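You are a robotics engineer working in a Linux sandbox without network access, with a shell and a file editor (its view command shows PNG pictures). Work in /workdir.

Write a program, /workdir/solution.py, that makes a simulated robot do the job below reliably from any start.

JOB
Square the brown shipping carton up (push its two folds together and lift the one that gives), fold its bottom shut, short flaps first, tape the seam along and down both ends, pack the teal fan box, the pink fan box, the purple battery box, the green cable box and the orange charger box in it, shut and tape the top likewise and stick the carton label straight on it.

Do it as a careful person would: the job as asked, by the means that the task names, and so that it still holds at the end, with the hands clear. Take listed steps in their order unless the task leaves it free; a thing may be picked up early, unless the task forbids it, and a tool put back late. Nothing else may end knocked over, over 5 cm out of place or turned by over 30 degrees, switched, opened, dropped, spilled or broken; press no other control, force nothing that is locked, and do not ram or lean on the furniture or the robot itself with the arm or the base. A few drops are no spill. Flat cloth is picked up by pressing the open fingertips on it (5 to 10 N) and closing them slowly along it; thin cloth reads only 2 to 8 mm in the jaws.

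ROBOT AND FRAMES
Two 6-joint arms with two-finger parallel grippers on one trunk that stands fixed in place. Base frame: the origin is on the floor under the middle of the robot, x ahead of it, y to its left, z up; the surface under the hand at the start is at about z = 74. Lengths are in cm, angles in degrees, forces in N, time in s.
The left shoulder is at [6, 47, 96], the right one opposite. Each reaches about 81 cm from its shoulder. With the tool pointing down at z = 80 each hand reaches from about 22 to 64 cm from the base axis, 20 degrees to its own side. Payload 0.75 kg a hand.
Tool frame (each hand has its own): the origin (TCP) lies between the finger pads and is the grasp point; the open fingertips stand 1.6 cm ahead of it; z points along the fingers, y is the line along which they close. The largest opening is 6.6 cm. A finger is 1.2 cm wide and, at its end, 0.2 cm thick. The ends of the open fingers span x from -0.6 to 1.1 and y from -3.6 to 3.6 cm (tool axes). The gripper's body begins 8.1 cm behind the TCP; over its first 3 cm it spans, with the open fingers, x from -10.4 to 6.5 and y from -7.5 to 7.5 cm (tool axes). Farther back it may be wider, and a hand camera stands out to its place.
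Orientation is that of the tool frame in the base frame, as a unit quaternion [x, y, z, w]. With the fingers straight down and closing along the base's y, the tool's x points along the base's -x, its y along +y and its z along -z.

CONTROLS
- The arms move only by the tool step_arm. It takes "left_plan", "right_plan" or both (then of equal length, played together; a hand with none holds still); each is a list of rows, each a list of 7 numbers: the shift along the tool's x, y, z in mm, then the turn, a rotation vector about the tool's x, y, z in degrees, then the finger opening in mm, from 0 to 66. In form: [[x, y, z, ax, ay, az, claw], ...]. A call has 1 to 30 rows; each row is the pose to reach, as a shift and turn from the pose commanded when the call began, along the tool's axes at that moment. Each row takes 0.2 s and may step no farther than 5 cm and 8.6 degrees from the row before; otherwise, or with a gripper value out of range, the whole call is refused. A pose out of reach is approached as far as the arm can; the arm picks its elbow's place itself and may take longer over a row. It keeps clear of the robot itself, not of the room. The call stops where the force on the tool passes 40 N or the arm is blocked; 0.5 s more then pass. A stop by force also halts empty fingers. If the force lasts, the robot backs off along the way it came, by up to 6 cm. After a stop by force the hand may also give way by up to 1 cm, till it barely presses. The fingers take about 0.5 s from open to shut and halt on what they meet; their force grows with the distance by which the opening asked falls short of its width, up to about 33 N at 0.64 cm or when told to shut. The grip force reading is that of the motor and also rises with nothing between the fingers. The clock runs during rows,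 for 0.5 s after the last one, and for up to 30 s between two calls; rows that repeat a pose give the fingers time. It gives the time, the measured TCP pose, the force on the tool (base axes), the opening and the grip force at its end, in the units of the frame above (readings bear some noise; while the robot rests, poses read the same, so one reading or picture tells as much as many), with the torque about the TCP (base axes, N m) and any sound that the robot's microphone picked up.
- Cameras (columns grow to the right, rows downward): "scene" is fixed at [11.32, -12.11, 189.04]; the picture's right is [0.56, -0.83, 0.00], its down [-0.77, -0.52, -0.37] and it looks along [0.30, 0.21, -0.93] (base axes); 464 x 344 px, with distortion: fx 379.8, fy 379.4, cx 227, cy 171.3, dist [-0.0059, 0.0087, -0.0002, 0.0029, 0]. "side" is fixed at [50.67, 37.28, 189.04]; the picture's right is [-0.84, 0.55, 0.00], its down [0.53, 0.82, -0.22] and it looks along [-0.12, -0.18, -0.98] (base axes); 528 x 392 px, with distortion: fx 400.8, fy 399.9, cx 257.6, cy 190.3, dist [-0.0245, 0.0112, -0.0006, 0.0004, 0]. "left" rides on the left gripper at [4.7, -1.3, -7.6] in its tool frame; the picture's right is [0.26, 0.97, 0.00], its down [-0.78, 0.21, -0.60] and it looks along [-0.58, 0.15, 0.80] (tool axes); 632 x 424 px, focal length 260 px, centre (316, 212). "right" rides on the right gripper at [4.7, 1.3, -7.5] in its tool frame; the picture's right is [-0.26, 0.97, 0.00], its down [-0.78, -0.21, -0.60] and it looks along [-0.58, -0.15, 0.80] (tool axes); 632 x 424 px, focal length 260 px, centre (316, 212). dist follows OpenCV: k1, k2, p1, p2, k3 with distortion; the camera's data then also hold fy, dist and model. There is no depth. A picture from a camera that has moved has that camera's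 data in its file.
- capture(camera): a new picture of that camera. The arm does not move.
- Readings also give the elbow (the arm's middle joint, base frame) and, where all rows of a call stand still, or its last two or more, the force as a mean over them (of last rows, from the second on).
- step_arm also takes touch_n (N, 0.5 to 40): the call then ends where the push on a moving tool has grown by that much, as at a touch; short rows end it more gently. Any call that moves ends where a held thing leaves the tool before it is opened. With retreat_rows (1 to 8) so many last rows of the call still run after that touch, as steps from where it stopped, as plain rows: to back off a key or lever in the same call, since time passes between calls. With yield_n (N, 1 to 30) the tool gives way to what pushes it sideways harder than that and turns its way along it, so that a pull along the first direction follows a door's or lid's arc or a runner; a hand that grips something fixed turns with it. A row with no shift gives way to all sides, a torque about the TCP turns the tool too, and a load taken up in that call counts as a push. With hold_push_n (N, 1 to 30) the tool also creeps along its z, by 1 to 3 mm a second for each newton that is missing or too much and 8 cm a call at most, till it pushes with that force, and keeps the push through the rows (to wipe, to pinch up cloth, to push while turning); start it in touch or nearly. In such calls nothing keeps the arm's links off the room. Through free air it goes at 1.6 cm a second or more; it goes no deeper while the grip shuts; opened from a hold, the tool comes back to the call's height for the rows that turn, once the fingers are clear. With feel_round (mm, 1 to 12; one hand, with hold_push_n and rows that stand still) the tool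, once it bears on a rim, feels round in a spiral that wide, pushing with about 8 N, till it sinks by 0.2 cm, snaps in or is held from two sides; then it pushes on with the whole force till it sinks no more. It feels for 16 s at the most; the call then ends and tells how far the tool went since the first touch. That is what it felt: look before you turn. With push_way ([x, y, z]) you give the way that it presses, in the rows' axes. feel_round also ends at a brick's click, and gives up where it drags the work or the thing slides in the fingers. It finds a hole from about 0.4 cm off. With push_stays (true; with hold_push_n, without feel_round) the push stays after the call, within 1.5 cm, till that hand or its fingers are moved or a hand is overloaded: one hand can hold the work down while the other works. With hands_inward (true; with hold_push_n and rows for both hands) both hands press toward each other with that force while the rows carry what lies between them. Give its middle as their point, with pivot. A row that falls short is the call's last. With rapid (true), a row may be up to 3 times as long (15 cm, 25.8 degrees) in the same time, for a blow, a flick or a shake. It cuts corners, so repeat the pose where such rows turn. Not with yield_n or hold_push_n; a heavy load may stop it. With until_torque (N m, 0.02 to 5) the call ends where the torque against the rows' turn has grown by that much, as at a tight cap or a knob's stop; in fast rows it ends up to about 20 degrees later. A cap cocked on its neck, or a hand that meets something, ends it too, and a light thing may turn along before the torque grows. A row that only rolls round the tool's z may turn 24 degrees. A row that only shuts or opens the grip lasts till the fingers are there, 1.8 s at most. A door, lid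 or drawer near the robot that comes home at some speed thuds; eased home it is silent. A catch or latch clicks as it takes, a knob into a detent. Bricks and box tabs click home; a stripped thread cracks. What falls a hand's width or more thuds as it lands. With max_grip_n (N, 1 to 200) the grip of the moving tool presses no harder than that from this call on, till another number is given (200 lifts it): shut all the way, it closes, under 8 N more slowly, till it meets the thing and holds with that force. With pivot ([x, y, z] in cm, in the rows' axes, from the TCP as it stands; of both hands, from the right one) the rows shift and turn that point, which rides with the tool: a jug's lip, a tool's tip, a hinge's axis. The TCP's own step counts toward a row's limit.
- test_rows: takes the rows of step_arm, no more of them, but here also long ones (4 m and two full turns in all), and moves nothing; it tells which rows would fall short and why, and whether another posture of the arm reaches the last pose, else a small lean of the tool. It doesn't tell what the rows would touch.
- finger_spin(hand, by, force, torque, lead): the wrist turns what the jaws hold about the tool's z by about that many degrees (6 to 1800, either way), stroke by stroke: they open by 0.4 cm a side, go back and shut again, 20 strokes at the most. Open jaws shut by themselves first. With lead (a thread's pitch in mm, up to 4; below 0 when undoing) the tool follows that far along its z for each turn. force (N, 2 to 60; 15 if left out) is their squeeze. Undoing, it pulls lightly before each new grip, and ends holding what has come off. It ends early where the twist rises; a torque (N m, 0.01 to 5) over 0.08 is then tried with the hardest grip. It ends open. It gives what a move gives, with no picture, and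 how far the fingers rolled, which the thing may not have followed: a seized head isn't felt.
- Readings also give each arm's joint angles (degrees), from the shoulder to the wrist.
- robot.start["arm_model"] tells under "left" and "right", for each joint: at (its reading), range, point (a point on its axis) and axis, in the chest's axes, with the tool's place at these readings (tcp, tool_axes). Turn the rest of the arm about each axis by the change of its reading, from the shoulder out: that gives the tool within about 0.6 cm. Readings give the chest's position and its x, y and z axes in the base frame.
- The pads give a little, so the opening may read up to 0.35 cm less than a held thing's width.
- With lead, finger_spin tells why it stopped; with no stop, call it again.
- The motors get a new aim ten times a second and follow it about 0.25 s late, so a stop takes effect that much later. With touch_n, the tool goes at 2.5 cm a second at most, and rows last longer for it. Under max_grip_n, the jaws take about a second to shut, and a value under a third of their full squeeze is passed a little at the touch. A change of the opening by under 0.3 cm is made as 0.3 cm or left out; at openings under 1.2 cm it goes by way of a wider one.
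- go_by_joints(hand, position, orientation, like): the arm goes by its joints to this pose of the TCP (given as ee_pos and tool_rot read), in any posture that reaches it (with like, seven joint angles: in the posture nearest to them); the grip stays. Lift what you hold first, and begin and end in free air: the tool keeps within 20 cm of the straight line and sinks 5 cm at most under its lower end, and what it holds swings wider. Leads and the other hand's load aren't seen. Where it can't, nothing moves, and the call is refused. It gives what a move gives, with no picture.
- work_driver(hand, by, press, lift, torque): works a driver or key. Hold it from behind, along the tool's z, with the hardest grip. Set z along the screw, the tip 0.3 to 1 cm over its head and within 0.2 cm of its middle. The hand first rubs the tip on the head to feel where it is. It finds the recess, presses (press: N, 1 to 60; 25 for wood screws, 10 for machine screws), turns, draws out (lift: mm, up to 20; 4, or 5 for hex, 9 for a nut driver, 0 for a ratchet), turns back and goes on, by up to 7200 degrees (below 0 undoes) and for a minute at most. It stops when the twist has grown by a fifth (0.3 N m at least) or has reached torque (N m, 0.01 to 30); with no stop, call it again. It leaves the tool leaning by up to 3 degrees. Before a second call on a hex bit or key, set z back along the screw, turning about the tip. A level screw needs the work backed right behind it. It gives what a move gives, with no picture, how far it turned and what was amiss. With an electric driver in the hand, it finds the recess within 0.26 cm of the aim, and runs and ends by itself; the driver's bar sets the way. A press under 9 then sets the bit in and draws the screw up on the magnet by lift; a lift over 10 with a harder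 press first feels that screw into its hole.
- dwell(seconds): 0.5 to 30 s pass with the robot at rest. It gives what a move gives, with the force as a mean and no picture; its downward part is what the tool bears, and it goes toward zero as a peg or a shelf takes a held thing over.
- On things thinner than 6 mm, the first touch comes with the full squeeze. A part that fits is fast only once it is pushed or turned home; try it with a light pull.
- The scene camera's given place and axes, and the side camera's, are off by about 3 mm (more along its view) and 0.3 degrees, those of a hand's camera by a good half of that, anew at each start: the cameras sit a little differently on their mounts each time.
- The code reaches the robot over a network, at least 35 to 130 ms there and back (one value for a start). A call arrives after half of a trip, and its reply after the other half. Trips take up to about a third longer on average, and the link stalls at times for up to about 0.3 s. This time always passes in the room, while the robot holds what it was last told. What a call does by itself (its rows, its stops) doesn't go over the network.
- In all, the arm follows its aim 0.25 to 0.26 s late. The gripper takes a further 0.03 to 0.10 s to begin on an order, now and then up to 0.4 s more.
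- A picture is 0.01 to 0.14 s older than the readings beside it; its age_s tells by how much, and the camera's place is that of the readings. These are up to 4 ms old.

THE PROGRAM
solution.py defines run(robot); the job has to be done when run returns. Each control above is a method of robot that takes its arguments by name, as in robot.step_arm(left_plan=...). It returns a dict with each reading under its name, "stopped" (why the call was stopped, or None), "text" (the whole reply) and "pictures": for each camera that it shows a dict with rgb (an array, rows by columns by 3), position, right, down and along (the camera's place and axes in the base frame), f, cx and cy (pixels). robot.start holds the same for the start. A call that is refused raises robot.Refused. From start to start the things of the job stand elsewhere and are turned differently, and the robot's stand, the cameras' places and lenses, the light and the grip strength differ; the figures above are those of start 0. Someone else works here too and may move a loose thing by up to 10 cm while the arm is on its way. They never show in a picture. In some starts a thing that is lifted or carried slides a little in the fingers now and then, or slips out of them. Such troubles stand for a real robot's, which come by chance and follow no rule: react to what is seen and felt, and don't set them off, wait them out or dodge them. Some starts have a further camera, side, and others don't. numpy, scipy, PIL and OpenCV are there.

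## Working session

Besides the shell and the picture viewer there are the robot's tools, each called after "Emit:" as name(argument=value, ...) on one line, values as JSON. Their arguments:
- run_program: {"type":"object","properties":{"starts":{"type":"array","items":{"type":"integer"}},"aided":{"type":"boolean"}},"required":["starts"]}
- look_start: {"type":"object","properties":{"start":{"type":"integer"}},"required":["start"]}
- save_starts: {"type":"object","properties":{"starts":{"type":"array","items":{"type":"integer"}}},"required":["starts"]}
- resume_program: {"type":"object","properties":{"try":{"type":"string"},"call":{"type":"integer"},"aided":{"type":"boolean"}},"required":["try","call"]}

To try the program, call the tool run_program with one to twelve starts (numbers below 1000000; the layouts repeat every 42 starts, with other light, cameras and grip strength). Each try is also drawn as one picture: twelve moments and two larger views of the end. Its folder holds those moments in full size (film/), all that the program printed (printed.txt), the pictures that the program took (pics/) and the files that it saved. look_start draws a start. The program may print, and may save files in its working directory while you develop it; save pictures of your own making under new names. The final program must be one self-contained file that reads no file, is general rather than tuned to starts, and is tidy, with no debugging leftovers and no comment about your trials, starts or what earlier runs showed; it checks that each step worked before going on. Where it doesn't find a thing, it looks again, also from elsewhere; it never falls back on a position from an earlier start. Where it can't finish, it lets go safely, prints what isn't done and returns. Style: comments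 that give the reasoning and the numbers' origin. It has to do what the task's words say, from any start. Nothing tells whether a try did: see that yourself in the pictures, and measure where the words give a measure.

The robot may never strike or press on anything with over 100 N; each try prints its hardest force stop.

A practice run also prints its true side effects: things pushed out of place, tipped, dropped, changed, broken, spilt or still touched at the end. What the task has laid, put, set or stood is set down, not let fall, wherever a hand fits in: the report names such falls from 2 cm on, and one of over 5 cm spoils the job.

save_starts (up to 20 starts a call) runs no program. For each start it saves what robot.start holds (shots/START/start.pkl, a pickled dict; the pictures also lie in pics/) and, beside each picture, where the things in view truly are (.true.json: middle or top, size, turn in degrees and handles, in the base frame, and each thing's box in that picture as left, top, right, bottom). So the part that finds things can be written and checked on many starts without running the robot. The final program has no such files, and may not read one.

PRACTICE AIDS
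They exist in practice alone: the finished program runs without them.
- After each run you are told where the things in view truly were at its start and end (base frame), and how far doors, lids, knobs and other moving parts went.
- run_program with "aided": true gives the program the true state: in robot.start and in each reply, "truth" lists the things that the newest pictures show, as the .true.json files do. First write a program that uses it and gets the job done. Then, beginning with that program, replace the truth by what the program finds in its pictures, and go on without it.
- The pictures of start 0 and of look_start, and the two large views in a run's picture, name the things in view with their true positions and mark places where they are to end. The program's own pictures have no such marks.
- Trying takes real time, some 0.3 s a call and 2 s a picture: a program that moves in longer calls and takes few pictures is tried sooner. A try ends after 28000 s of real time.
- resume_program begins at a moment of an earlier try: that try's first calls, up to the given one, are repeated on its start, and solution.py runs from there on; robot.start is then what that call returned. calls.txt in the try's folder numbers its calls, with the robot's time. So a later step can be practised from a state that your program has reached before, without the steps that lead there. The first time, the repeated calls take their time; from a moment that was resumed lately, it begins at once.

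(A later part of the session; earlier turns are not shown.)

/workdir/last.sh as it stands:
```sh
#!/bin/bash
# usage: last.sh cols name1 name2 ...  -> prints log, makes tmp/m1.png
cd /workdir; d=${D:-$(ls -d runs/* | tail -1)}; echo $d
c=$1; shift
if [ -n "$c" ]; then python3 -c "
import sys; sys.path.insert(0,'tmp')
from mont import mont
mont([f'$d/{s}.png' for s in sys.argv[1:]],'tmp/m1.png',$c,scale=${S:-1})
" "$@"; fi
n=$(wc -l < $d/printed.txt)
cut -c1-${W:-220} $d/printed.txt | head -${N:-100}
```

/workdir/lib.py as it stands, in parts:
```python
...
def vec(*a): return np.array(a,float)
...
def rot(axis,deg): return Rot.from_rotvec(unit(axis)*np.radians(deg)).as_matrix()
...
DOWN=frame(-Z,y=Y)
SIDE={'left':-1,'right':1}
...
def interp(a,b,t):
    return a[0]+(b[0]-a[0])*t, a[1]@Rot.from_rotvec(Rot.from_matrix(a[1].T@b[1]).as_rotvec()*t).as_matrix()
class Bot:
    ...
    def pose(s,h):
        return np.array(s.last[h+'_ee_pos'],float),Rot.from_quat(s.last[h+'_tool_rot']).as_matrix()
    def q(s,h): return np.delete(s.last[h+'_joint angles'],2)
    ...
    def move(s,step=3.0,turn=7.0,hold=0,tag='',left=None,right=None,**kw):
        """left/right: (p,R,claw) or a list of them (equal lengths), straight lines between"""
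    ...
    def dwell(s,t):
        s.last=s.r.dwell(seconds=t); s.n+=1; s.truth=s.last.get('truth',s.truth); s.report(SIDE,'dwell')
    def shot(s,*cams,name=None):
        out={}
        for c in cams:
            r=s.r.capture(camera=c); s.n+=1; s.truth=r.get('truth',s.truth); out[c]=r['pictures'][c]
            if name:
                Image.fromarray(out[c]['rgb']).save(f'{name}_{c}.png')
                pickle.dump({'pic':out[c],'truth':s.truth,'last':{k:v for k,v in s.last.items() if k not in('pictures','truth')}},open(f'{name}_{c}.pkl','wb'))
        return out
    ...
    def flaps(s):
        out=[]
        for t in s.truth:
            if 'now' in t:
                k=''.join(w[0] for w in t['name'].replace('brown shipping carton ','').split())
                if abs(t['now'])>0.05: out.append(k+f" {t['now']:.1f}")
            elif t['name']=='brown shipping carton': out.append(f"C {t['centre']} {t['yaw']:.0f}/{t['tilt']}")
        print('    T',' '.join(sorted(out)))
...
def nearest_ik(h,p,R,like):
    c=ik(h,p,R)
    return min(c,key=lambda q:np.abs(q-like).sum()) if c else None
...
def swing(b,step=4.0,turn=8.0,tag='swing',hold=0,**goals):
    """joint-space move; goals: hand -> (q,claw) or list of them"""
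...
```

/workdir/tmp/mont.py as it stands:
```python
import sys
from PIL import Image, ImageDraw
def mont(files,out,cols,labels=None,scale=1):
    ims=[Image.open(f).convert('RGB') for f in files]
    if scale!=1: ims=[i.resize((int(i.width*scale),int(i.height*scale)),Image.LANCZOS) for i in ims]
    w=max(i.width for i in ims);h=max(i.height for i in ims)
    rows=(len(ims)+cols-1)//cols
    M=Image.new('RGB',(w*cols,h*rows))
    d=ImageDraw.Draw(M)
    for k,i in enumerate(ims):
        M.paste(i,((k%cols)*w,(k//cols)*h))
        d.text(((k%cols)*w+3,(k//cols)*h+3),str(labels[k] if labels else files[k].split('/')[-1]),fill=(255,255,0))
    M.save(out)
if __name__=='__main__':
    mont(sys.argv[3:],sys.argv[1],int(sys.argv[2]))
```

Emit:
resume_program(try="018_start13", call=73, aided=true)

```text
start 13: the program ran to its end; ended at 119 s after 27 calls; force stops 0; side effects: none; picture: runs/023_start13/film.png
truly, at the start (base frame, cm): brown shipping carton middle [31.7, 21.4, 74.2], turned -85.0 degrees; teal fan box middle [54.3, 35.9, 77.3], turned 176.0 degrees; brown shipping carton inside top [27.3, 21.0, 83.3], turned -85.0 degrees; pink fan box middle [52.5, 50.7, 77.3], turned -108.0 degrees; purple battery box middle [24.6, 47.3, 75.2], turned 79.0 degrees; green cable box middle [35.6, 38.8, 75.2], turned -166.0 degrees; orange charger box middle [32.9, 48.0, 75.7], turned -128.0 degrees; carton label middle [59.6, -34.6, 81.5], turned -96.0 degrees; brown shipping carton back wall middle [33.1, 3.4, 75.2], turned to 178.0 degrees (shut 90.0, open 0.0); brown shipping carton back bottom flap middle [23.5, 2.7, 75.2], turned to 0.0 degrees (shut 90.0, open 0.0); brown shipping carton right wall middle [33.4, -0.1, 74.5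], turned to 2.0 degrees (shut 90.0, open 0.0); brown shipping carton right bottom flap middle [24.2, -0.8, 74.5], turned to -0.0 degrees (shut 90.0, open 0.0); brown shipping carton back top flap middle [42.7, 4.2, 75.2], turned to 0.0 degrees (shut 90.0, open 0.0); brown shipping carton right top flap middle [42.6, 0.7, 74.5], turned to -0.0 degrees (shut 90.0, open 0.0); brown shipping carton front bottom flap middle [22.1, 20.6, 74.2], turned to 0.0 degrees (shut 90.0, open 0.0); brown shipping carton left wall middle [31.4, 24.9, 74.9], turned to 2.0 degrees (shut 90.0, open 0.0)
truly, at the end (base frame, cm): brown shipping carton middle [25.2, -1.4, 88.1], turned -90.0 degrees; teal fan box middle [54.7, 35.8, 77.3], turned 177.0 degrees; brown shipping carton inside top [34.3, -1.3, 92.6], turned -90.0 degrees; pink fan box middle [52.5, 50.7, 77.3], turned -108.0 degrees; purple battery box middle [24.6, 47.3, 75.2], turned 79.0 degrees; green cable box middle [35.6, 38.8, 75.2], turned -166.0 degrees; orange charger box middle [32.9, 48.0, 75.7], turned -128.0 degrees; carton label middle [59.6, -34.6, 81.5], turned -96.0 degrees; brown shipping carton left bottom flap middle [34.3, 11.8, 97.4], turned to -1.1 degrees (shut 90.0, open 0.0); brown shipping carton right bottom flap middle [34.4, -13.6, 97.4], turned to 0.1 degrees (shut 90.0, open 0.0); brown shipping carton back bottom flap middle [43.6, -0.5, 97.8], turned to -1.4 degrees (shut 90.0, open 0.0); brown shipping carton left wall middle [34.3, 11.7, 88.1], turned to 92.3 degrees (shut 90.0, open 0.0); brown shipping carton right wall middle [34.4, -13.6, 88.1], turned to 92.3 degrees (shut 90.0, open 0.0); brown shipping carton back wall middle [43.5, -0.5, 88.1], turned to 87.7 degrees (shut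 90.0, open 0.0); brown shipping carton front bottom flap middle [22.0, -1.4, 96.5], turned to -44.5 degrees (shut 90.0, open 0.0); brown shipping carton left top flap middle [34.3, 11.7, 78.9], turned to 0.0 degrees (shut 90.0, open 0.0)
truly, parts that move: brown shipping carton back wall turns from 90 (shut) to 0 (open) degrees: 178 at the start, 86.1 to 178 on the way, 87.7 at the end; brown shipping carton back bottom flap turns from 90 (shut) to 0 (open) degrees: 0 at the start, -2.6 to 0 on the way, -1.4 at the end; brown shipping carton right wall turns from 90 (shut) to 0 (open) degrees: 2 at the start, 2 to 93.9 on the way, 92.3 at the end; brown shipping carton right bottom flap turns from 90 (shut) to 0 (open) degrees: -0 at the start, -0.5 to 1.5 on the way, 0.1 at the end; brown shipping carton back top flap turns from 90 (shut) to 0 (open) degrees: 0 at the start, 0 to 0 on the way, 0 at the end; brown shipping carton right top flap turns from 90 (shut) to 0 (open) degrees: -0 at the start, -0 to -0 on the way, -0 at the end; brown shipping carton front bottom flap turns from 90 (shut) to 0 (open) degrees: 0 at the start, -63.6 to 0.1 on the way, -44.5 at the end; brown shipping carton left wall turns from 90 (shut) to 0 (open) degrees: 2 at the start, 2 to 93.9 on the way, 92.3 at the end
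#2 swing L p[12.8 9.4 97.1] e[0.1 0.3 -0.2] r[0 -0 -0] F[1 3 -0] op 5.5/0 R p[14.9 -15.4 97.8] e[0.1 -0.1 0.5] r[1 -0 -0] F[0 0 2] op 5.5/0
#3  L p[14.6 9.3 90.7] e[0.1 -0.1 0.2] r[-0 -1 0] F[-0 -1 2] op 5.5/0 R p[16.8 -15.0 91.0] e[0.2 -0.0 0.6] r[1 -1 -0] F[-1 0 2] op 5.5/0
    T C [33.0, 1.5, 74.2] -85/0 bw 99.5 fbf 0.1 lbf -1.5 lw 80.5 rw 80.5
#7  L p[21.0 10.4 87.9] e[0.2 -0.1 0.4] r[-0 -1 0] F[-1 -1 2] op 5.5/0 R p[22.9 -14.3 88.0] e[0.1 -0.3 0.5] r[0 -1 -0] F[-1 -3 1] op 5.5/0
#8  L p[20.9 10.2 87.9] e[0.2 -0.3 0.4] r[0 -1 -1] F[1 -4 2] op 0.2/33 R p[22.7 -13.7 88.1] e[-0.2 0.3 0.6] r[-1 -1 1] F[-1 1 1] op 0.3/33
    T C [33.7, 1.2, 74.2] -83/0 bbf -0.2 bw 99.4 fbf 0.1 lbf -3.0 lw 80.6 rbf 1.5 rw 80.6
#12  L p[20.7 10.9 89.3] e[0.0 -0.3 -0.3] r[2 -1 -1] F[0 -10 -3] op 0.2/33 R p[22.5 -12.8 89.6] e[-0.3 0.5 0.0] r[-1 -1 2] F[-1 4 -3] op 0.3/33
    T C [33.5, -0.2, 75.2] -83/1 bbf -0.2 bw 89.9 fbf 0.1 lbf -3.8 lw 90.1 rbf 1.5 rw 90.1
#14  L p[24.9 12.0 99.2] e[0.2 0.2 -0.9] r[2 -1 -1] F[2 -3 -6] op 0.2/33 R p[25.8 -12.6 99.7] e[-0.4 0.1 -0.4] r[-1 -1 2] F[0 2 -3] op 0.2/33
    T C [29.8, -1.0, 81.5] -87/26 bbf -1.1 bw 87.8 fbf -63.6 lbf -1.2 lw 92.2 rbf 0.9 rw 92.2
#17  L p[30.8 12.6 104.3] e[-0.2 0.3 -0.2] r[1 -0 -1] F[-2 6 -3] op 0.2/33 R p[31.6 -12.8 104.7] e[-0.1 -0.4 0.2] r[-0 -1 1] F[-3 -6 -3] op 0.3/33
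    T C [26.6, -1.1, 86.8] -90/55 bbf -2.6 bw 87.2 fbf -45.1 lbf 0.2 lw 92.8 rbf 0.2 rw 92.8
#20  L p[37.7 12.6 101.3] e[0.0 0.3 0.3] r[-0 -0 -1] F[-7 6 -1] op 0.2/33 R p[37.7 -12.7 101.4] e[0.0 -0.3 0.4] r[0 -1 1] F[-6 -6 -4] op 0.3/33
    T C [25.1, -1.0, 88.4] -92/84 bbf -2.4 bw 86.8 fbf -44.9 lbf 0.8 lw 93.2 rbf -0.5 rw 93.2
#23  L p[37.9 12.6 100.3] e[0.2 0.3 0.8] r[-1 -0 -0] F[6 -2 13] op 0.2/33 R p[37.9 -12.7 100.2] e[0.2 -0.4 0.7] r[0 -0 0] F[3 -1 3] op 0.3/34
#24  L p[37.8 12.4 99.8] e[0.1 0.1 0.3] r[-0 -1 -0] F[3 -2 2] op 3.9/0 R p[37.9 -12.5 100.0] e[0.2 -0.2 0.5] r[0 -0 -0] F[1 0 1] op 4.0/0
#25  L p[39.5 12.4 103.8] e[-0.7 0.1 -1.2] r[-0 -1 -0] F[-4 4 -2] op 3.9/0 R p[39.5 -12.3 104.0] e[-0.8 -0.0 -1.0] r[1 -1 -0] F[-8 -6 -4] op 4.0/0
    {'left hand out of reach, approached as far as the arm can': 'row 4 (row 4: joint 5 at its end (1 is at the shoulder); short by 1.6 cm and 0.0 degrees)', 'right hand out of reach, approached as far as the arm can': 'row 4 (row 4: joint 5 at its end (1 is at the shoulder); short by 1.6 cm and 0.0 degrees)'}
    T C [25.2, -1.4, 88.1] -90/90 bbf -1.4 bw 87.7 fbf -44.5 lbf -1.1 lw 92.3 rbf 0.1 rw 92.3
```

```bash
cd /workdir; N=0 ./last.sh 3 b_scene b_left c0_scene c0_side d_scene d_side
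```

```text
runs/023_start13
```

View /workdir/tmp/m1.png

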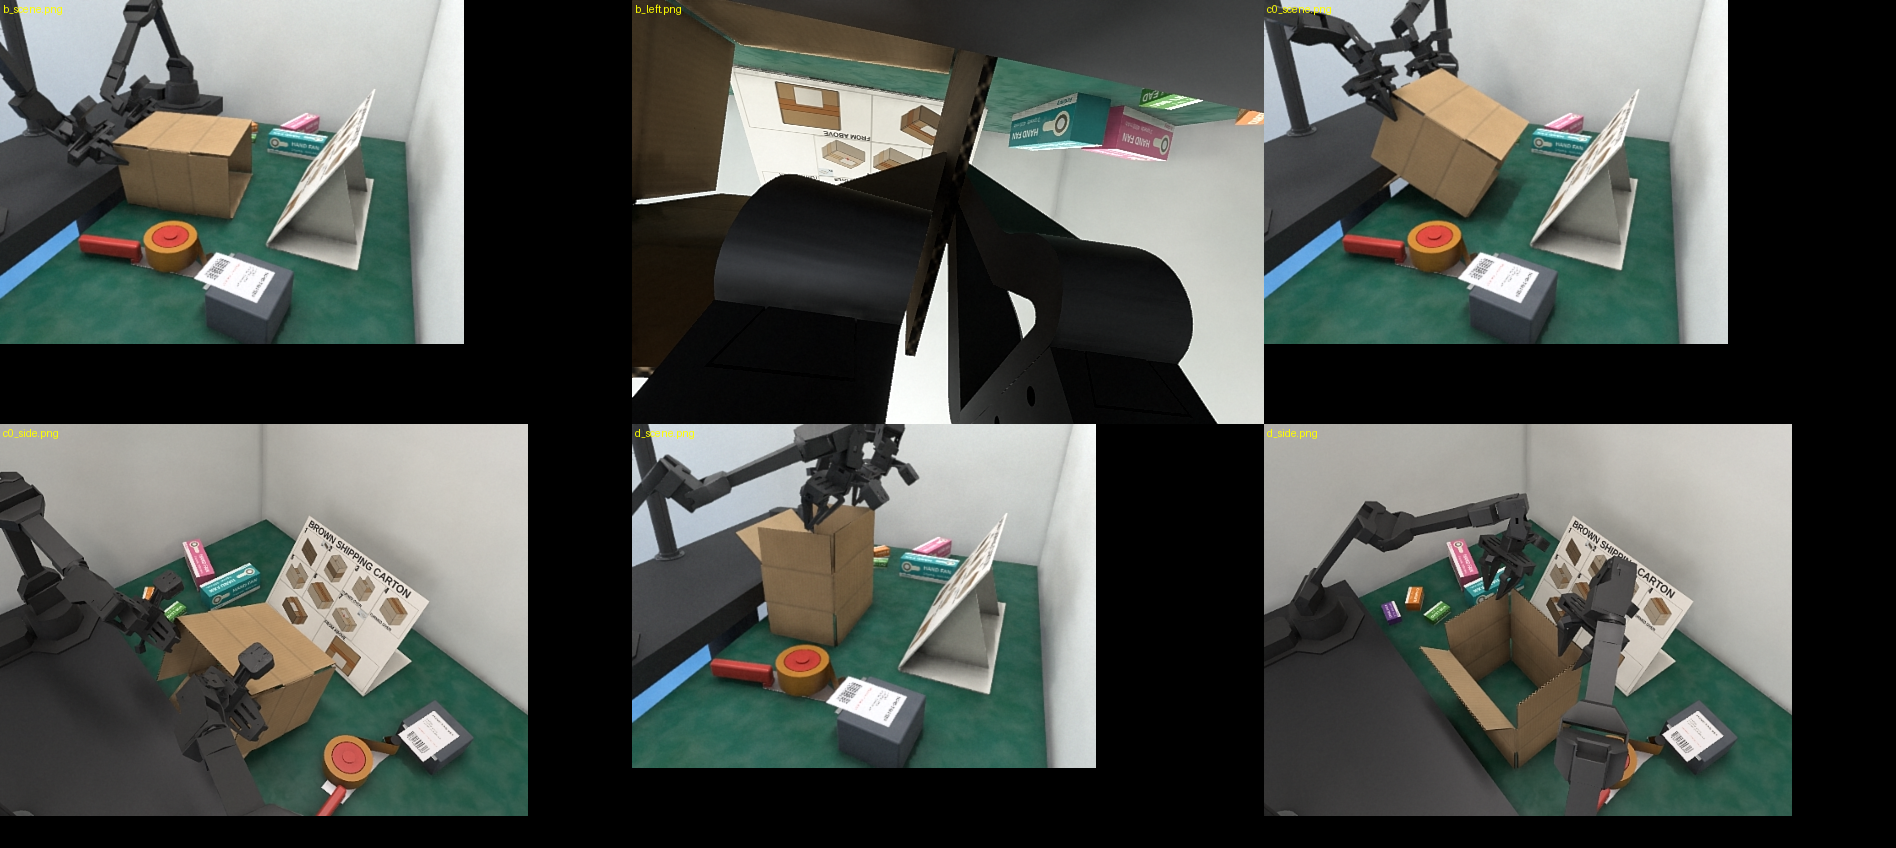

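```bash
cd /workdir; tail -3 runs/023_start13/calls.txt | cut -c1-200; cat >> exp.py <<'EOF'

TIP=1.8
def on_flap(hinge,n,th,r,gap=0.45):
    a=np.radians(th); return hinge+r*(np.sin(a)*n+np.cos(a)*Z)+gap*(-np.cos(a)*n+np.sin(a)*Z)
def tip_pose(tip,R): return tip-TIP*R[:,2],R
def lean(toward,deg,R=DOWN):
    """tool down, its fingers leaning by deg toward the horizontal direction"""
    return rot(np.cross(-Z,toward),deg)@R
EOF
cat > solution.py <<'EOF'
import sys
sys.path.insert(0,'/workdir')
from exp import *
def run(robot):
    b=Bot(robot); b.quiet=True
    c=vec(34.3,-0.95,93.1)
    n={h:Y*SIDE[h] for h in SIDE}; H={h:c-n[h]*12.3 for h in SIDE}
    R={h:lean(n[h],40,rot(Z,90*SIDE[h])@DOWN) for h in SIDE}
    b.move(**{h:(b.pose(h)[0]+vec(-4,0,3),DOWN,30) for h in SIDE})
    b.move(**{h:(*tip_pose(H[h]-n[h]*3+Z*13,R[h]),0) for h in SIDE})
    b.move(**{h:tip_pose(H[h]-n[h]*3+Z*7,R[h]) for h in SIDE})
    def arc(a0,a1):
        k=int(abs(a1-a0)/10)+2
        b.move(**{h:[tip_pose(on_flap(H[h],n[h],a,6.5),lean(n[h],40-max(0,a-70)*0.6,rot(Z,90*SIDE[h])@DOWN)) for a in np.linspace(a0,a1,k)] for h in SIDE},step=1.5)
    b.quiet=False
    arc(0,60); b.shot('side'); b.flaps(); arc(60,20); b.shot('side'); b.flaps()
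    arc(20,95); b.shot('side'); b.flaps(); arc(95,40); b.shot('side'); b.flaps()
    arc(40,120); b.shot('side','scene',name='a'); b.flaps(); arc(120,50); b.shot('side'); b.flaps()
    b.dwell(20); b.shot('side','scene',name='b'); b.flaps()
EOF
```

```text
98 119.2 s step_arm
99 119.2 s capture
100 119.4 s capture
```

Emit:
resume_program(try="023_start13", call=100, aided=true)

```text
start 13: the program ran to its end; ended at 160 s after 19 calls; force stops 0; side effects: none; picture: runs/024_start13/film.png
truly, at the start (base frame, cm): brown shipping carton middle [31.7, 21.4, 74.2], turned -85.0 degrees; teal fan box middle [54.3, 35.9, 77.3], turned 176.0 degrees; brown shipping carton inside top [27.3, 21.0, 83.3], turned -85.0 degrees; pink fan box middle [52.5, 50.7, 77.3], turned -108.0 degrees; purple battery box middle [24.6, 47.3, 75.2], turned 79.0 degrees; green cable box middle [35.6, 38.8, 75.2], turned -166.0 degrees; orange charger box middle [32.9, 48.0, 75.7], turned -128.0 degrees; carton label middle [59.6, -34.6, 81.5], turned -96.0 degrees; brown shipping carton back wall middle [33.1, 3.4, 75.2], turned to 178.0 degrees (shut 90.0, open 0.0); brown shipping carton back bottom flap middle [23.5, 2.7, 75.2], turned to 0.0 degrees (shut 90.0, open 0.0); brown shipping carton right wall middle [33.4, -0.1, 74.5], turned to 2.0 degrees (shut 90.0, open 0.0); brown shipping carton right bottom flap middle [24.2, -0.8, 74.5], turned to -0.0 degrees (shut 90.0, open 0.0); brown shipping carton back top flap middle [42.7, 4.2, 75.2], turned to 0.0 degrees (shut 90.0, open 0.0); brown shipping carton right top flap middle [42.6, 0.7, 74.5], turned to -0.0 degrees (shut 90.0, open 0.0); brown shipping carton front bottom flap middle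 [22.1, 20.6, 74.2], turned to 0.0 degrees (shut 90.0, open 0.0); brown shipping carton left wall middle [31.4, 24.9, 74.9], turned to 2.0 degrees (shut 90.0, open 0.0)
truly, at the end (base frame, cm): brown shipping carton middle [25.3, -1.4, 88.1], turned -89.0 degrees; teal fan box middle [54.7, 35.8, 77.3], turned 177.0 degrees; brown shipping carton inside top [34.5, -1.3, 92.6], turned -89.0 degrees; pink fan box middle [52.5, 50.7, 77.3], turned -108.0 degrees; purple battery box middle [24.6, 47.3, 75.2], turned 79.0 degrees; green cable box middle [35.6, 38.8, 75.2], turned -166.0 degrees; orange charger box middle [32.9, 48.0, 75.7], turned -128.0 degrees; carton label middle [59.6, -34.6, 81.5], turned -96.0 degrees; brown shipping carton right bottom flap middle [34.6, -10.0, 94.9], turned to 63.6 degrees (shut 90.0, open 0.0); brown shipping carton left bottom flap middle [34.4, 7.1, 94.6], turned to 66.5 degrees (shut 90.0, open 0.0); brown shipping carton left wall middle [34.4, 11.3, 88.1], turned to 89.6 degrees (shut 90.0, open 0.0); brown shipping carton right wall middle [34.7, -14.1, 88.1], turned to 89.6 degrees (shut 90.0, open 0.0); brown shipping carton back bottom flap middle [43.8, -1.3, 97.8], turned to -1.3 degrees (shut 90.0, open 0.0); brown shipping carton front bottom flap middle [22.1, -1.5, 96.5], turned to -44.2 degrees (shut 90.0, open 0.0); brown shipping carton back wall middle [43.7, -1.3, 88.1], turned to 90.4 degrees (shut 90.0, open 0.0); brown shipping carton left top flap middle [34.4, 11.3, 78.9], turned to 0.0 degrees (shut 90.0, open 0.0)
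truly, parts that move: brown shipping carton back wall turns from 90 (shut) to 0 (open) degrees: 178 at the start, 86.1 to 178 on the way, 90.4 at the end; brown shipping carton back bottom flap turns from 90 (shut) to 0 (open) degrees: 0 at the start, -2.6 to 0 on the way, -1.3 at the end; brown shipping carton right wall turns from 90 (shut) to 0 (open) degrees: 2 at the start, 2 to 93.9 on the way, 89.6 at the end; brown shipping carton right bottom flap turns from 90 (shut) to 0 (open) degrees: -0 at the start, -0.5 to 121.5 on the way, 63.6 at the end; brown shipping carton back top flap turns from 90 (shut) to 0 (open) degrees: 0 at the start, 0 to 0 on the way, 0 at the end; brown shipping carton right top flap turns from 90 (shut) to 0 (open) degrees: -0 at the start, -0 to -0 on the way, -0 at the end; brown shipping carton front bottom flap turns from 90 (shut) to 0 (open) degrees: 0 at the start, -45.1 to 0.1 on the way, -44.2 at the end; brown shipping carton left wall turns from 90 (shut) to 0 (open) degrees: 2 at the start, 2 to 93.9 on the way, 89.6 at the end
#4  L p[34.8 7.7 98.2] e[0.5 0.6 0.1] r[-0 0 1] F[-3 5 4] op 0.0/26 R p[34.6 -9.9 98.3] e[0.3 -0.9 0.2] r[-0 0 -1] F[-2 -5 3] op 0.0/26
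    T C [25.1, -1.4, 88.1] -90/90 bbf -1.4 bw 88.6 fbf -44.5 lbf 48.2 lw 91.4 rbf 46.8 rw 91.4
#6  L p[34.5 10.6 100.1] e[0.2 -0.1 -0.6] r[1 1 0] F[4 -4 -0] op 0.0/26 R p[34.2 -12.7 100.1] e[-0.1 -0.1 -0.7] r[-1 1 0] F[4 4 -0] op 0.0/26
    T C [24.9, -1.4, 88.1] -90/90 bbf -1.4 bw 88.9 fbf -44.5 lbf 22.0 lw 91.1 rbf 21.2 rw 91.1
#8  L p[34.5 5.8 95.0] e[0.2 0.2 0.4] r[-1 -0 1] F[-2 2 3] op 0.0/26 R p[33.9 -7.6 95.2] e[-0.4 -0.1 0.6] r[1 0 0] F[-4 -0 4] op 0.0/26
    T C [24.7, -1.3, 88.1] -90/90 bbf -1.4 bw 89.0 fbf -44.5 lbf 84.6 lw 91.0 rbf 84.5 rw 91.0
#10  L p[34.2 8.4 99.0] e[-0.1 -0.3 -0.8] r[1 0 0] F[4 -5 -1] op 0.0/26 R p[34.1 -10.7 99.1] e[-0.1 -0.1 -0.6] r[-1 1 0] F[3 4 -1] op 0.0/26
    T C [25.0, -1.3, 88.1] -90/90 bbf -1.4 bw 89.3 fbf -44.5 lbf 42.4 lw 90.7 rbf 42.3 rw 90.7
#12  L p[36.6 7.8 92.2] e[2.3 2.0 0.2] r[-0 0 4] F[-3 20 3] op 0.0/26 R p[36.2 -9.8 92.5] e[1.9 -2.1 0.5] r[0 0 -3] F[-3 -17 2] op 0.0/26
    T C [26.3, -1.7, 88.1] -89/90 bbf -1.3 bw 90.4 lbf 127.2 lw 89.6 rbf 121.5 rw 89.6
#15  L p[34.3 7.7 98.3] e[-0.0 -0.1 -0.7] r[0 0 -0] F[4 -3 -0] op 0.0/26 R p[34.2 -9.8 98.3] e[-0.1 -0.1 -0.7] r[-1 1 0] F[3 4 -2] op 0.0/26
    T C [25.3, -1.4, 88.1] -89/90 bbf -1.3 bw 90.4 fbf -44.2 lbf 66.5 lw 89.6 rbf 63.6 rw 89.6
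#17 dwell L p[34.2 7.9 98.4] e[-0.1 0.1 -0.6] r[0 0 -0] F[2 -0 -1] op 0.0/25 R p[34.1 -10.0 98.5] e[-0.1 -0.3 -0.5] r[-1 1 0] F[2 1 -1] op 0.0/25
    T C [25.3, -1.4, 88.1] -89/90 bbf -1.3 bw 90.4 fbf -44.2 lbf 66.5 lw 89.6 rbf 63.6 rw 89.6
```

```bash
cd /workdir; for r in 009 010 011; do echo $r; ls runs/${r}_start0/*.png | tr '\n' ' '; cut -c1-200 runs/${r}_start0/printed.txt | tail -22; done; ls tmp; cat shots/0/pics/000_side.true.json | python3 -c "
import json,sys
for t in json.load(sys.stdin):
    print(t)
" | cut -c1-400
```

```text
009
runs/009_start0/a_left.png runs/009_start0/a_right.png runs/009_start0/a_side.png runs/009_start0/b_left.png runs/009_start0/b_right.png runs/009_start0/b_side.png runs/009_start0/c_left.png runs/009_start0/c_right.png runs/009_start0/c_side.png runs/009_start0/d_left.png runs/009_start0/d_right.png runs/009_start0/d_side.png runs/009_start0/e_left.png runs/009_start0/e_right.png runs/009_start0/e_side.png runs/009_start0/film.png runs/009_start0/inline_right.png runs/009_start0/inline_side.png runs/009_start0/up_right.png runs/009_start0/up_side.png #6 t=11.1  r p [ 38.85 -23.83  94.  ] err [-0.21 -0.13 -0.9 ] [ 0.   1.5 -0.5] F [ 4.9  4.3 -4. ] M [-0.15, 0.32, -0.03] op 2.17 33.2 q [ 48.  -1. 124. -47.  38.  80.] 
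    T red tape gun {'centre': [45.9, -23.1, 86.6], 'yaw': 0.0, 'tilt': 47, 'foot_top_z': [73.4, 99.8], 'handles': [[39.4, -24.8, 93.4]]}
#9 t=13.6  r p [ 38.73 -24.03 104.57] err [-0.33 -0.33 -0.33] [ 0.3  0.2 -0.1] F [-4.  -3.  -6.6] M [-0.1, -0.11, -0.01] op 2.17 33.4 q [35.  8. 83.  0. 89. 33.] 
    T red tape gun {'centre': [38.9, -22.2, 94.8], 'yaw': 56.0, 'tilt': 89, 'foot_top_z': [79.2, 110.3], 'handles': [[38.8, -24.2, 104.1]]}
[array([ 58.68,  16.93, 121.62, -94.24,   7.63,  89.09]), array([ 58.68,  16.93, 121.62,  85.76,  -7.63, -90.91])]
#12 t=17.3  l p [33.11  8.11 85.64] err [ 0.1  0.4 -0.1] [0.3 0.3 1. ] F [-1.8  3.3  1.1] M [0.05, -0.08, 0.14] op 6.6 0.1 q [ 58.  17. 122. -92.   8.  87.] 
#12 t=17.3  r p [ 39.8   -3.3  103.25] err [-0.2  -0.65 -0.58] [-0.8  0.4  0.1] F [-6.3 -5.7 -5.5] M [-0.43, 0.02, 0.05] op 2.17 33.2 q [46. 28. 59. 17. 76. 45.] 
    T red tape gun {'centre': [40.3, 2.1, 95.1], 'yaw': 87.0, 'tilt': 89, 'foot_top_z': [78.5, 111.7], 'handles': [[40.1, -3.4, 102.9]]}
#16 t=20.7  r p [39.95 -2.87 99.46] err [-0.05 -0.22  2.63] [0.4 0.2 0. ] F [-1.8 -2.  -1.1] M [0.26, -0.18, -0.08] op 2.17 33.2 q [46. 28. 66. 19. 68. 42.] STOP
    {'stopped in row 11 (right hand)': "the force on the tool changed by as much as was asked; the commanded pose now lies on the row's line, as far along as the tool got"}
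    T red tape gun {'centre': [40.5, 2.7, 91.5], 'yaw': 86.0, 'tilt': 89, 'foot_top_z': [74.9, 108.1], 'handles': [[40.3, -3.0, 99.1]]}
#20 t=22.0  r p [39.96 -2.83 99.49] err [0.01 0.04 0.53] [ 0.1 -0.1  0.1] F [ 0.5 -0.4  0.1] M [-0.18, 0.17, 0.06] op 2.17 33.3 q [46. 28. 66. 19. 68. 42.] 
    T red tape gun {'centre': [40.6, 2.7, 91.5], 'yaw': 86.0, 'tilt': 89, 'foot_top_z': [74.9, 108.1], 'handles': [[40.3, -2.9, 99.1]]}
#21 t=24.6  r p [39.88 -7.31 99.08] err [-0.07  0.56  0.12] [0.2 0.2 0.2] F [5.4 4.7 3.5] M [0.28, 0.05, -0.01] op 2.17 33.0 q [42. 21. 78. 21. 65. 36.] 
    T red tape gun {'centre': [40.4, -1.5, 91.3], 'yaw': 87.0, 'tilt': 89, 'foot_top_z': [74.7, 107.8], 'handles': [[40.2, -7.4, 98.8]]}
    T back bottom flap 0 | back top flap 0 | back wall 178 | front bottom flap 0 | front top flap 0 | left bottom flap 0 | left top flap 0 | left wall 2
#25 t=27.8  r p [ 39.88 -12.42  98.85] err [-0.07  0.45 -0.11] [0.1 0.4 0.2] F [4.3 3.9 1.9] M [0.18, 0.12, 0.03] op 2.17 33.1 q [37. 15. 87. 23. 64. 29.] 
    T red tape gun {'centre': [40.4, -6.6, 91.1], 'yaw': 87.0, 'tilt': 89, 'foot_top_z': [74.6, 107.6], 'handles': [[40.2, -12.5, 98.6]]}
    T back bottom flap 0 | back top flap 0 | back wall 178 | front bottom flap 0 | front top flap 0 | left bottom flap 0 | left top flap 0 | left wall 2
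#29 t=30.9  r p [ 39.79 -13.83 101.77] err [-0.16  0.04 -1.69] [-1.4  2.  -0. ] F [ 2.   1.4 -6.9] M [-0.18, -0.05, -0.02] op 2.17 33.4 q [36. 14. 84. 22. 71. 32.] 
    T red tape gun {'centre': [40.1, -8.2, 93.9], 'yaw': 90.0, 'tilt': 90, 'foot_top_z': [77.3, 110.4], 'handles': [[40.0, -13.8, 101.6]]}
    T back bottom flap 0 | back top flap 0 | back wall 178 | front bottom flap 0 | left bottom flap 0 | left wall 2 | right bottom flap 0 | right wall 2
010
runs/010_start0/a0_left.png runs/010_start0/a1_left.png runs/010_start0/a2_left.png runs/010_start0/b0_left.png runs/010_start0/b1_left.png runs/010_start0/b2_left.png runs/010_start0/c0_left.png runs/010_start0/c1_left.png runs/010_start0/c2_left.png runs/010_start0/film.png #1 t=18.0  r p [ 40.26  -2.48 102.39] err [0.26 0.17 0.56] [ 0.4 -0.3 -0.4] F [-0.3  0.9 -2.2] M [-0.4, 0.01, 0.02] op 2.17 33.3 q [46. 29. 60. 18. 73. 44.] 
#2 t=21.0  r p [40.42 -1.7  98.19] err [0.42 0.95 2.26] [ 3.  -1.  -0.4] F [2.4 1.3 8.9] M [0.58, 0.15, 0.06] op 2.24 33.5 q [46. 29. 68. 20. 63. 41.] 
    T red tape gun {'centre': [41.3, 4.7, 91.1], 'yaw': 85.0, 'tilt': 88, 'foot_top_z': [74.8, 107.4], 'handles': [[40.8, -2.0, 97.9]]}
#4 t=24.4  r p [ 40.15 -10.21  97.59] err [0.15 1.44 1.66] [ 3.1 -0.6 -0.1] F [3.3 3.9 9.6] M [1.11, 0.09, 0.07] op 2.27 33.0 q [39. 17. 88. 25. 59. 29.] 
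    T red tape gun {'centre': [41.0, -3.5, 90.8], 'yaw': 85.0, 'tilt': 88, 'foot_top_z': [74.7, 107.0], 'handles': [[40.5, -10.4, 97.4]]}
#6 t=27.0  r p [ 39.9  -11.25 100.27] err [-0.1   0.4  -1.56] [-0.5  1.8  0.2] F [ 1.4  1.5 -8.3] M [-0.17, -0.07, -0.04] op 2.17 32.9 q [38. 17. 82. 22. 68. 33.] 
    T red tape gun {'centre': [40.2, -5.7, 92.3], 'yaw': 90.0, 'tilt': 91, 'foot_top_z': [75.8, 108.9], 'handles': [[40.2, -11.3, 100.0]]}
#8 t=28.4  r p [40.   -9.18 97.68] err [ 0.    0.54 -0.56] [-0.5  0.7  0.5] F [ 4.2  3.6 -3.6] M [-0.49, 0.0, 0.08] op 2.17 33.5 q [35. 16. 96. 49. 51.  8.] 
#9 t=31.1  r p [40.23 -8.79 94.33] err [0.23 0.93 1.49] [ 2.2 -0.5 -0.2] F [0.4 0.  4.1] M [0.39, 0.12, 0.15] op 2.17 32.9 q [ 35.  19. 100.  57.  46.  -2.] 
    T red tape gun {'centre': [41.5, -0.5, 89.6], 'yaw': 86.0, 'tilt': 89, 'foot_top_z': [74.8, 104.4], 'handles': [[41.0, -8.7, 94.4]]}
#11 t=34.5  r p [ 40.2  -17.67  92.97] err [0.2  1.05 0.13] [ 1.8  0.5 -0.3] F [ 5.6  2.7 -2. ] M [0.39, -0.11, -0.15] op 2.22 32.5 q [ 23.  13. 112.  59.  51. -14.] 
    T red tape gun {'centre': [41.5, -9.1, 88.9], 'yaw': 86.0, 'tilt': 89, 'foot_top_z': [74.7, 103.1], 'handles': [[40.9, -17.6, 93.1]]}
#13 t=36.9  r p [ 39.81 -18.24  96.92] err [-0.19  0.48 -1.32] [0.3 1.8 0.1] F [ 0.3  0.9 -7.6] M [-0.4, -0.05, -0.16] op 2.17 32.7 q [ 23.   9. 108.  53.  57.  -4.] 
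    T red tape gun {'centre': [40.8, -10.0, 91.9], 'yaw': 88.0, 'tilt': 90, 'foot_top_z': [76.8, 106.9], 'handles': [[40.4, -18.0, 97.0]]}
#15 t=39.2  r p [ 40.12   0.67 101.73] err [ 0.12 -6.53 -0.87] [13.1  0.1  0. ] F [-4.  -5.4 -6.2] M [-0.1, -0.03, 0.02] op 2.17 33.2 q [ 52.  51.  18.   8. 101.  54.] 
    {'right hand out of reach, approached as far as the arm can': 'row 7 (row 7: the arm is stretched; short by 1.4 cm and 2.0 degrees)'}
#16 t=42.0  r p [ 40.93   1.85 100.5 ] err [ 0.93 -5.35  3.3 ] [17.1 -2.5 -0.7] F [ 3.9  1.8 24.5] M [0.09, 0.21, 0.04] op 2.17 32.8 q [52. 46. 31.  8. 88. 53.] 
    T red tape gun {'centre': [41.4, 6.1, 91.6], 'yaw': 87.0, 'tilt': 89, 'foot_top_z': [75.0, 108.1], 'handles': [[41.2, 1.6, 99.9]]}
#18 t=45.4  r p [40.07 -5.12 98.61] err [ 0.07 -3.32  1.41] [19.1 -2.5 -0.3] F [ 4.   5.4 25. ] M [2.28, 0.27, 0.1] op 2.79 32.9 q [47. 26. 69. 12. 69. 44.] 
    T red tape gun {'centre': [40.5, 0.9, 91.2], 'yaw': 87.0, 'tilt': 89, 'foot_top_z': [74.8, 107.7], 'handles': [[40.3, -5.3, 98.4]]}
#20 t=47.8  r p [39.85 -7.98 99.87] err [-0.15 -6.18 -2.73] [13.7 -0.   0.2] F [-2.7 -2.4 -1.3] M [0.24, -0.06, -0.03] op 2.24 33.2 q [45. 25. 67. 10. 78. 44.] 
    T red tape gun {'centre': [40.0, -3.5, 91.3], 'yaw': 90.0, 'tilt': 90, 'foot_top_z': [74.7, 107.8], 'handles': [[40.0, -8.3, 99.5]]}
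011
runs/011_start0/a_left.png runs/011_start0/a_right.png runs/011_start0/a_side.png runs/011_start0/b_side.png runs/011_start0/c_side.png runs/011_start0/film.png runs/011_start0/hand0_left.png runs/011_start0/hand1_left.png runs/011_start0/hand2_left.png runs/011_start0/rel_side.png runs/011_start0/sq_left.png runs/011_start0/sq_right.png runs/011_start0/sq_scene.png runs/011_start0/t10_side.png runs/011_start0/t20_side.png runs/011_start0/t35_side.png runs/011_start0/t50_side.png runs/011_start0/t70_side.png runs/011_start0/t90_side.png #19 t=26.4  l p [41.98 30.9  75.74] err [0.48 1.62 0.14] [0.4 0.2 2.8] F [-1.9  9.3  2.7] M [-0.03, -0.19, 0.25] op 6.01 0.3 q [ 24.  31. 110.  -1.  40. -66.] 
#19 t=26.4  r p [ 39.95 -12.26  80.44] err [ 0.54 -1.55 -1.28] [-1.6  1.1  0.3] F [ 4.  -3.1 -1.6] M [-0.17, -0.04, 0.27] op 6.01 0.9 q [ 42.  34.  91.  11.  48. -52.] 
    T back wall 178 | front bottom flap 0 | front top flap 0 | left bottom flap 0 | left top flap 0 | left wall 2 | right bottom flap -0 | right wall 2
#21 t=28.5  l p [42.3  31.36 75.67] err [0.79 1.85 0.09] [0.6 0.6 3.8] F [ 1.5  8.2 12.1] M [0.29, 0.79, 0.13] op 5.99 0.0 q [ 20.  30. 112.  12.  37. -79.] 
#21 t=28.5  r p [ 41.04 -11.51  84.44] err [ 1.53 -2.73 -1.38] [-2.5  0.1  0.4] F [  2.3 -12.8  -0.4] M [-0.16, -0.07, 0.54] op 6.01 0.4 q [ 40.  29.  92.  19.  47. -59.] 
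    T back wall 178 | front bottom flap 0 | front top flap 0 | left bottom flap 0 | left top flap 0 | left wall 2 | right bottom flap -0 | right wall 2
#23 t=30.7  l p [42.3  31.8  75.72] err [0.77 2.06 0.19] [0.3 1.5 6.3] F [-0.6 11.2 13.5] M [0.2, 0.98, 0.33] op 5.99 0.1 q [ 15.  30. 114.  28.  36. -94.] 
#23 t=30.7  r p [ 43.01 -10.75  87.64] err [ 3.35 -4.91 -1.53] [-3.5 -0.7 -1.1] F [ -2.1 -26.1   4.8] M [-0.34, 0.24, 0.94] op 5.99 0.0 q [ 37.  27.  92.  27.  46. -65.] 
    T back bottom flap 0 | back wall 178 | front bottom flap 0 | front top flap 0 | left bottom flap 0 | left top flap 0 | left wall 2 | right bottom flap -0 | right wall 2
#25 t=33.3  l p [44.11 34.38 76.43] err [2.57 4.36 1.01] [ 3.1 -1.1  8.5] F [-0.6  1.   8.1] M [0.73, 0.21, 0.05] op 6.01 0.1 q [   7.   30.  115.   42.   36. -113.] STOP
#25 t=33.3  r p [45.56 -7.3  91.94] err [ 5.63 -6.6  -0.16] [-3.1 -2.7 -4.3] F [0.  0.5 0.6] M [0.06, -0.07, -0.09] op 6.01 0.1 q [ 36.  27.  88.  40.  42. -73.] STOP
    {'stopped in row 9 (right hand)': 'the arm was blocked (hand on something outside); the commanded pose is now the measured one'}
    T back bottom flap 0 | back wall 176 | front bottom flap 0 | front top flap 0 | left bottom flap 0 | left top flap 0 | left wall 4 | right bottom flap -0 | right wall 4
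#27 t=37.0  l p [44.32 33.51 77.73] err [2.77 3.23 2.48] [ 4.9 -1.5  7.9] F [-2.  -0.8  7.3] M [0.78, 0.21, 0.07] op 6.01 0.1 q [   4.   30.  116.   55.   42. -126.] STOP
#27 t=37.0  r p [41.97  0.56 92.41] err [ 1.73 -4.66 -0.53] [-5.9 -0.5 -1.4] F [3.8 2.5 0. ] M [0.05, 0.14, 0.06] op 6.01 0.0 q [ 43.  31.  84.  54.  38. -79.] STOP
    {'stopped in row 15 (left hand)': 'the force on the tool passed its limit at 40 N (the readings are from after the stop); the commanded pose is now the measured one'}
    T back bottom flap 0 | back wall 178 | front bottom flap -0 | front top flap 0 | left bottom flap 0 | left top flap 0 | left wall 2 | right bottom flap -0 | right wall 2
#32 t=40.7  r p [42.   -7.42 91.8 ] err [ 0.03  0.02 -0.61] [-0.5  0.5 -0.2] F [ 4.7  3.6 -1.3] M [-0.06, -0.18, -0.04] op 6.01 0.1 q [ 36.  23.  99.  61.  40. -93.] 
    T back bottom flap 0 | back top flap -1 | back wall 178 | front bottom flap -0 | front top flap 0 | left bottom flap 0 | left top flap 0 | left wall 2
#34 t=44.4 dwell l p [44.36 33.51 77.76] err [0.04 0.   0.03] [0.1 0.2 0.1] F [-3.   0.4  4.4] M [0.35, 0.02, 0.22] op 6.01 0.0 q [   4.   30.  116.   54.   42. -126.] 
#34 t=44.4 dwell r p [41.97 -7.47 91.84] err [ 0.   -0.03 -0.57] [-0.4  0.4 -0.1] F [ 4.2  3.6 -2. ] M [-0.06, -0.1, -0.09] op 6.01 0.1 q [ 36.  23.  99.  61.  40. -93.] 
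    T back bottom flap 0 | back top flap -1 | back wall 178 | front bottom flap -0 | front top flap 0 | left bottom flap 0 | left top flap 0 | left wall 2
m1.png
m2.png
mont.py
rg.py
scene.png
side.png
stiff.py
stiff2.py
summ.py
t1.py
time_s
things
```

```bash
cd /workdir; D=runs/009_start0 N=0 ./last.sh 3 a_left b_left e_left; python3 - <<'EOF'
import json
for t in json.load(open('shots/0/pics/000_side.true.json'))['things']: print(t)
EOF
```

```text
runs/009_start0
{'name': 'brown shipping carton', 'centre': [40.9, 17.8, 74.2], 'size': [25.0, 10.1, 0.4], 'yaw': -93.0, 'tilt': 0, 'foot_top_z': [74.0, 74.3]}
{'name': 'teal fan box', 'centre': [38.7, 37.8, 77.3], 'size': [18.4, 5.9, 6.6], 'yaw': -7.0, 'tilt': 0, 'foot_top_z': [74.0, 80.6], 'box': [261, 232, 323, 282]}
{'name': 'brown shipping carton inside', 'top': [36.4, 18.0, 83.3], 'size': [23.8, 16.8], 'yaw': -93.0}
{'name': 'pink fan box', 'centre': [48.0, 48.9, 77.3], 'size': [18.4, 5.9, 6.6], 'yaw': 175.0, 'tilt': 0, 'foot_top_z': [74.0, 80.6], 'box': [255, 285, 328, 340]}
{'name': 'purple battery box', 'centre': [23.4, 54.9, 75.2], 'size': [7.2, 4.0, 2.4], 'yaw': -101.0, 'tilt': 0, 'foot_top_z': [74.0, 76.4], 'box': [362, 264, 389, 295]}
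{'name': 'green cable box', 'centre': [45.5, 59.1, 75.2], 'size': [7.2, 4.0, 2.4], 'yaw': 5.0, 'tilt': 0, 'foot_top_z': [74.0, 76.4], 'box': [304, 323, 334, 354]}
{'name': 'orange charger box', 'centre': [31.3, 58.6, 75.7], 'size': [7.0, 4.2, 3.4], 'yaw': -82.0, 'tilt': 0, 'foot_top_z': [74.0, 77.4], 'box': [345, 291, 377, 322]}
{'name': 'carton label', 'centre': [45.5, -39.3, 81.5], 'size': [7.6, 11.4, 0.0], 'yaw': -68.0, 'tilt': 0, 'foot_top_z': [81.4, 81.6], 'box': [112, 30, 155, 72]}
{'name': 'brown shipping carton back bottom flap', 'centre': [30.4, 0.3, 75.2], 'handles': [[26.5, -3.6, 75.2]], 'moves': 'turns', 'axis': [-0.05, -1.0, 0.0], 'pivot': [34.9, 0.0, 75.2], 'now': 0.0, 'shut_open': [90.0, 0.0], 'box': [226, 97, 281, 178]}
{'name': 'brown shipping carton back wall', 'centre': [40.0, -0.2, 75.2], 'moves': 'turns', 'axis': [-1.0, 0.05, 0.0], 'pivot': [39.4, -12.7, 75.0], 'now': 178.0, 'shut_open': [90.0, 0.0], 'box': [185, 112, 256, 196]}
{'name': 'brown shipping carton front bottom flap', 'centre': [31.3, 18.2, 74.2], 'handles': [[27.7, 22.5, 74.2]], 'moves': 'turns', 'axis': [0.05, 1.0, 0.0], 'pivot': [35.8, 18.0, 74.2], 'now': 0.0, 'shut_open': [90.0, 0.0], 'box': [256, 163, 313, 231]}
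{'name': 'brown shipping carton left bottom flap', 'centre': [31.8, 21.7, 74.9], 'handles': [[28.0, 19.0, 75.0]], 'moves': 'turns', 'axis': [-0.05, -1.0, 0.03], 'pivot': [36.4, 21.5, 74.9], 'now': 0.0, 'shut_open': [90.0, 0.0], 'box': [255, 165, 313, 232]}
{'name': 'brown shipping carton back top flap', 'centre': [49.6, -0.7, 75.2], 'handles': [[53.4, -0.9, 75.2]], 'moves': 'turns', 'axis': [0.05, 1.0, 0.0], 'pivot': [45.1, -0.5, 75.2], 'now': 0.0, 'shut_open': [90.0, 0.0], 'box': [159, 127, 225, 211]}
{'name': 'brown shipping carton left wall', 'centre': [41.1, 21.3, 74.9], 'moves': 'turns', 'axis': [-1.0, 0.05, 0.0], 'pivot': [40.6, 12.3, 75.0], 'now': 2.0, 'shut_open': [90.0, 0.0], 'box': [226, 179, 286, 249]}
{'name': 'brown shipping carton front top flap', 'centre': [50.5, 17.3, 74.2], 'handles': [[54.2, 17.1, 74.2]], 'moves': 'turns', 'axis': [-0.05, -1.0, 0.0], 'pivot': [46.0, 17.5, 74.2], 'now': 0.0, 'shut_open': [90.0, 0.0], 'box': [197, 195, 249, 265]}
{'name': 'red tape gun', 'centre': [39.1, -21.9, 76.9], 'size': [30.7, 12.5, 5.8], 'yaw': 2.0, 'tilt': 0, 'foot_top_z': [74.0, 79.8], 'handles': [[29.8, -24.0, 76.9]], 'box': [129, 57, 225, 120]}
```

View /workdir/tmp/m1.png

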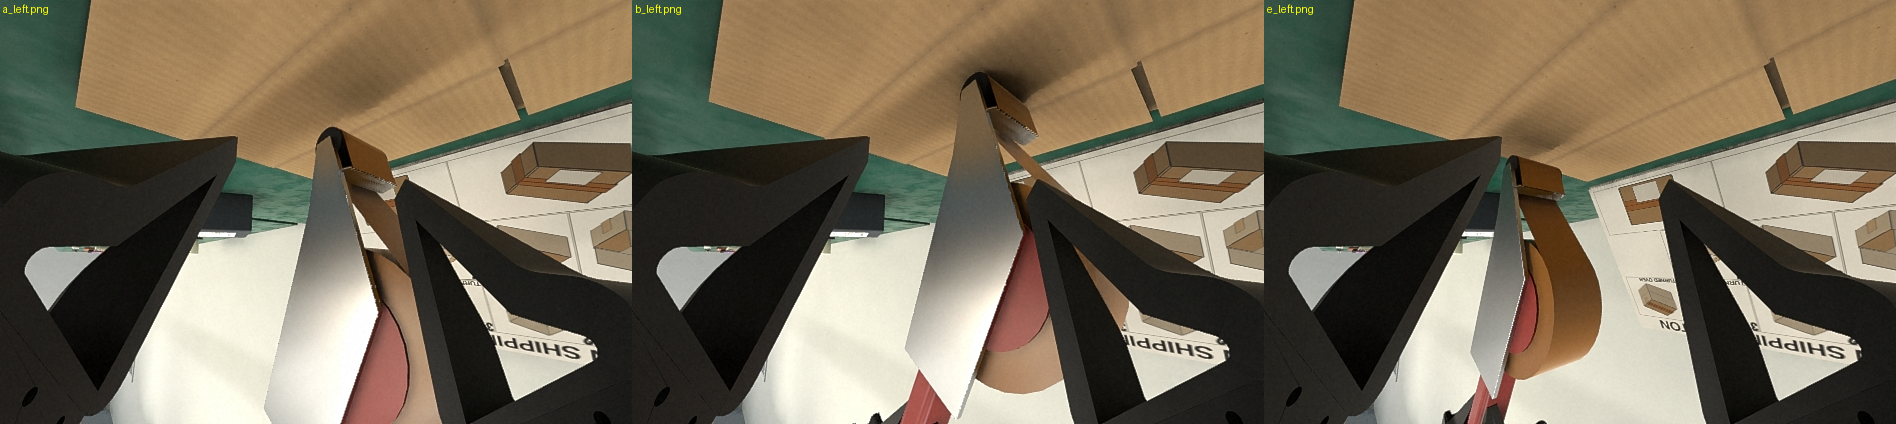

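```bash
cd /workdir; cat > solution.py <<'EOF'
import sys
sys.path.insert(0,'/workdir')
from exp import *
def run(robot):
    b=Bot(robot); b.quiet=True
    c=vec(34.5,-1.3,93.1)
    n={'left':X,'right':-X}; H={'left':c-X*8.8+Y*6,'right':c+X*8.8-Y*7}
    def R(h,a): return lean(X,np.interp(a,[-50,0,90],[80,55,40])) if h=='left' else lean(-X,np.interp(a,[0,90],[15,10]))
    b.move(**{h:(b.pose(h)[0]+vec(0,-SIDE[h]*4,8),None,0) for h in SIDE})
    a0={'left':-60,'right':-20}
    def P(h,a,dz=0): return tip_pose(on_flap(H[h],n[h],a,6.5)+Z*dz,R(h,a))
    swing(b,left=(nearest_ik('left',*tip_pose(vec(16,8,106),R('left',-20)),b.q('left')),0),right=(nearest_ik('right',*P('right',-20,6),b.q('right')),0))
    b.move(**{h:P(h,a0[h]) for h in SIDE})
    def arc(l0,l1,r0,r1):
        k=int(max(abs(l1-l0),abs(r1-r0))/10)+2
        b.move(left=[P('left',a) for a in np.linspace(l0,l1,k)],right=[P('right',a) for a in np.linspace(r0,r1,k)],step=1.2)
    b.quiet=False
    arc(-60,0,-20,0); b.shot('side'); b.flaps()
    for a0,a1 in ((0,25),(25,45),(45,70),(70,100)):
        arc(a0,a1,a0,a1); b.shot('side','scene',name=f'a{a1}'); b.flaps()
    arc(100,30,100,30); b.shot('side','scene',name='b'); b.flaps()
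EOF
```

```text
(no output)
```

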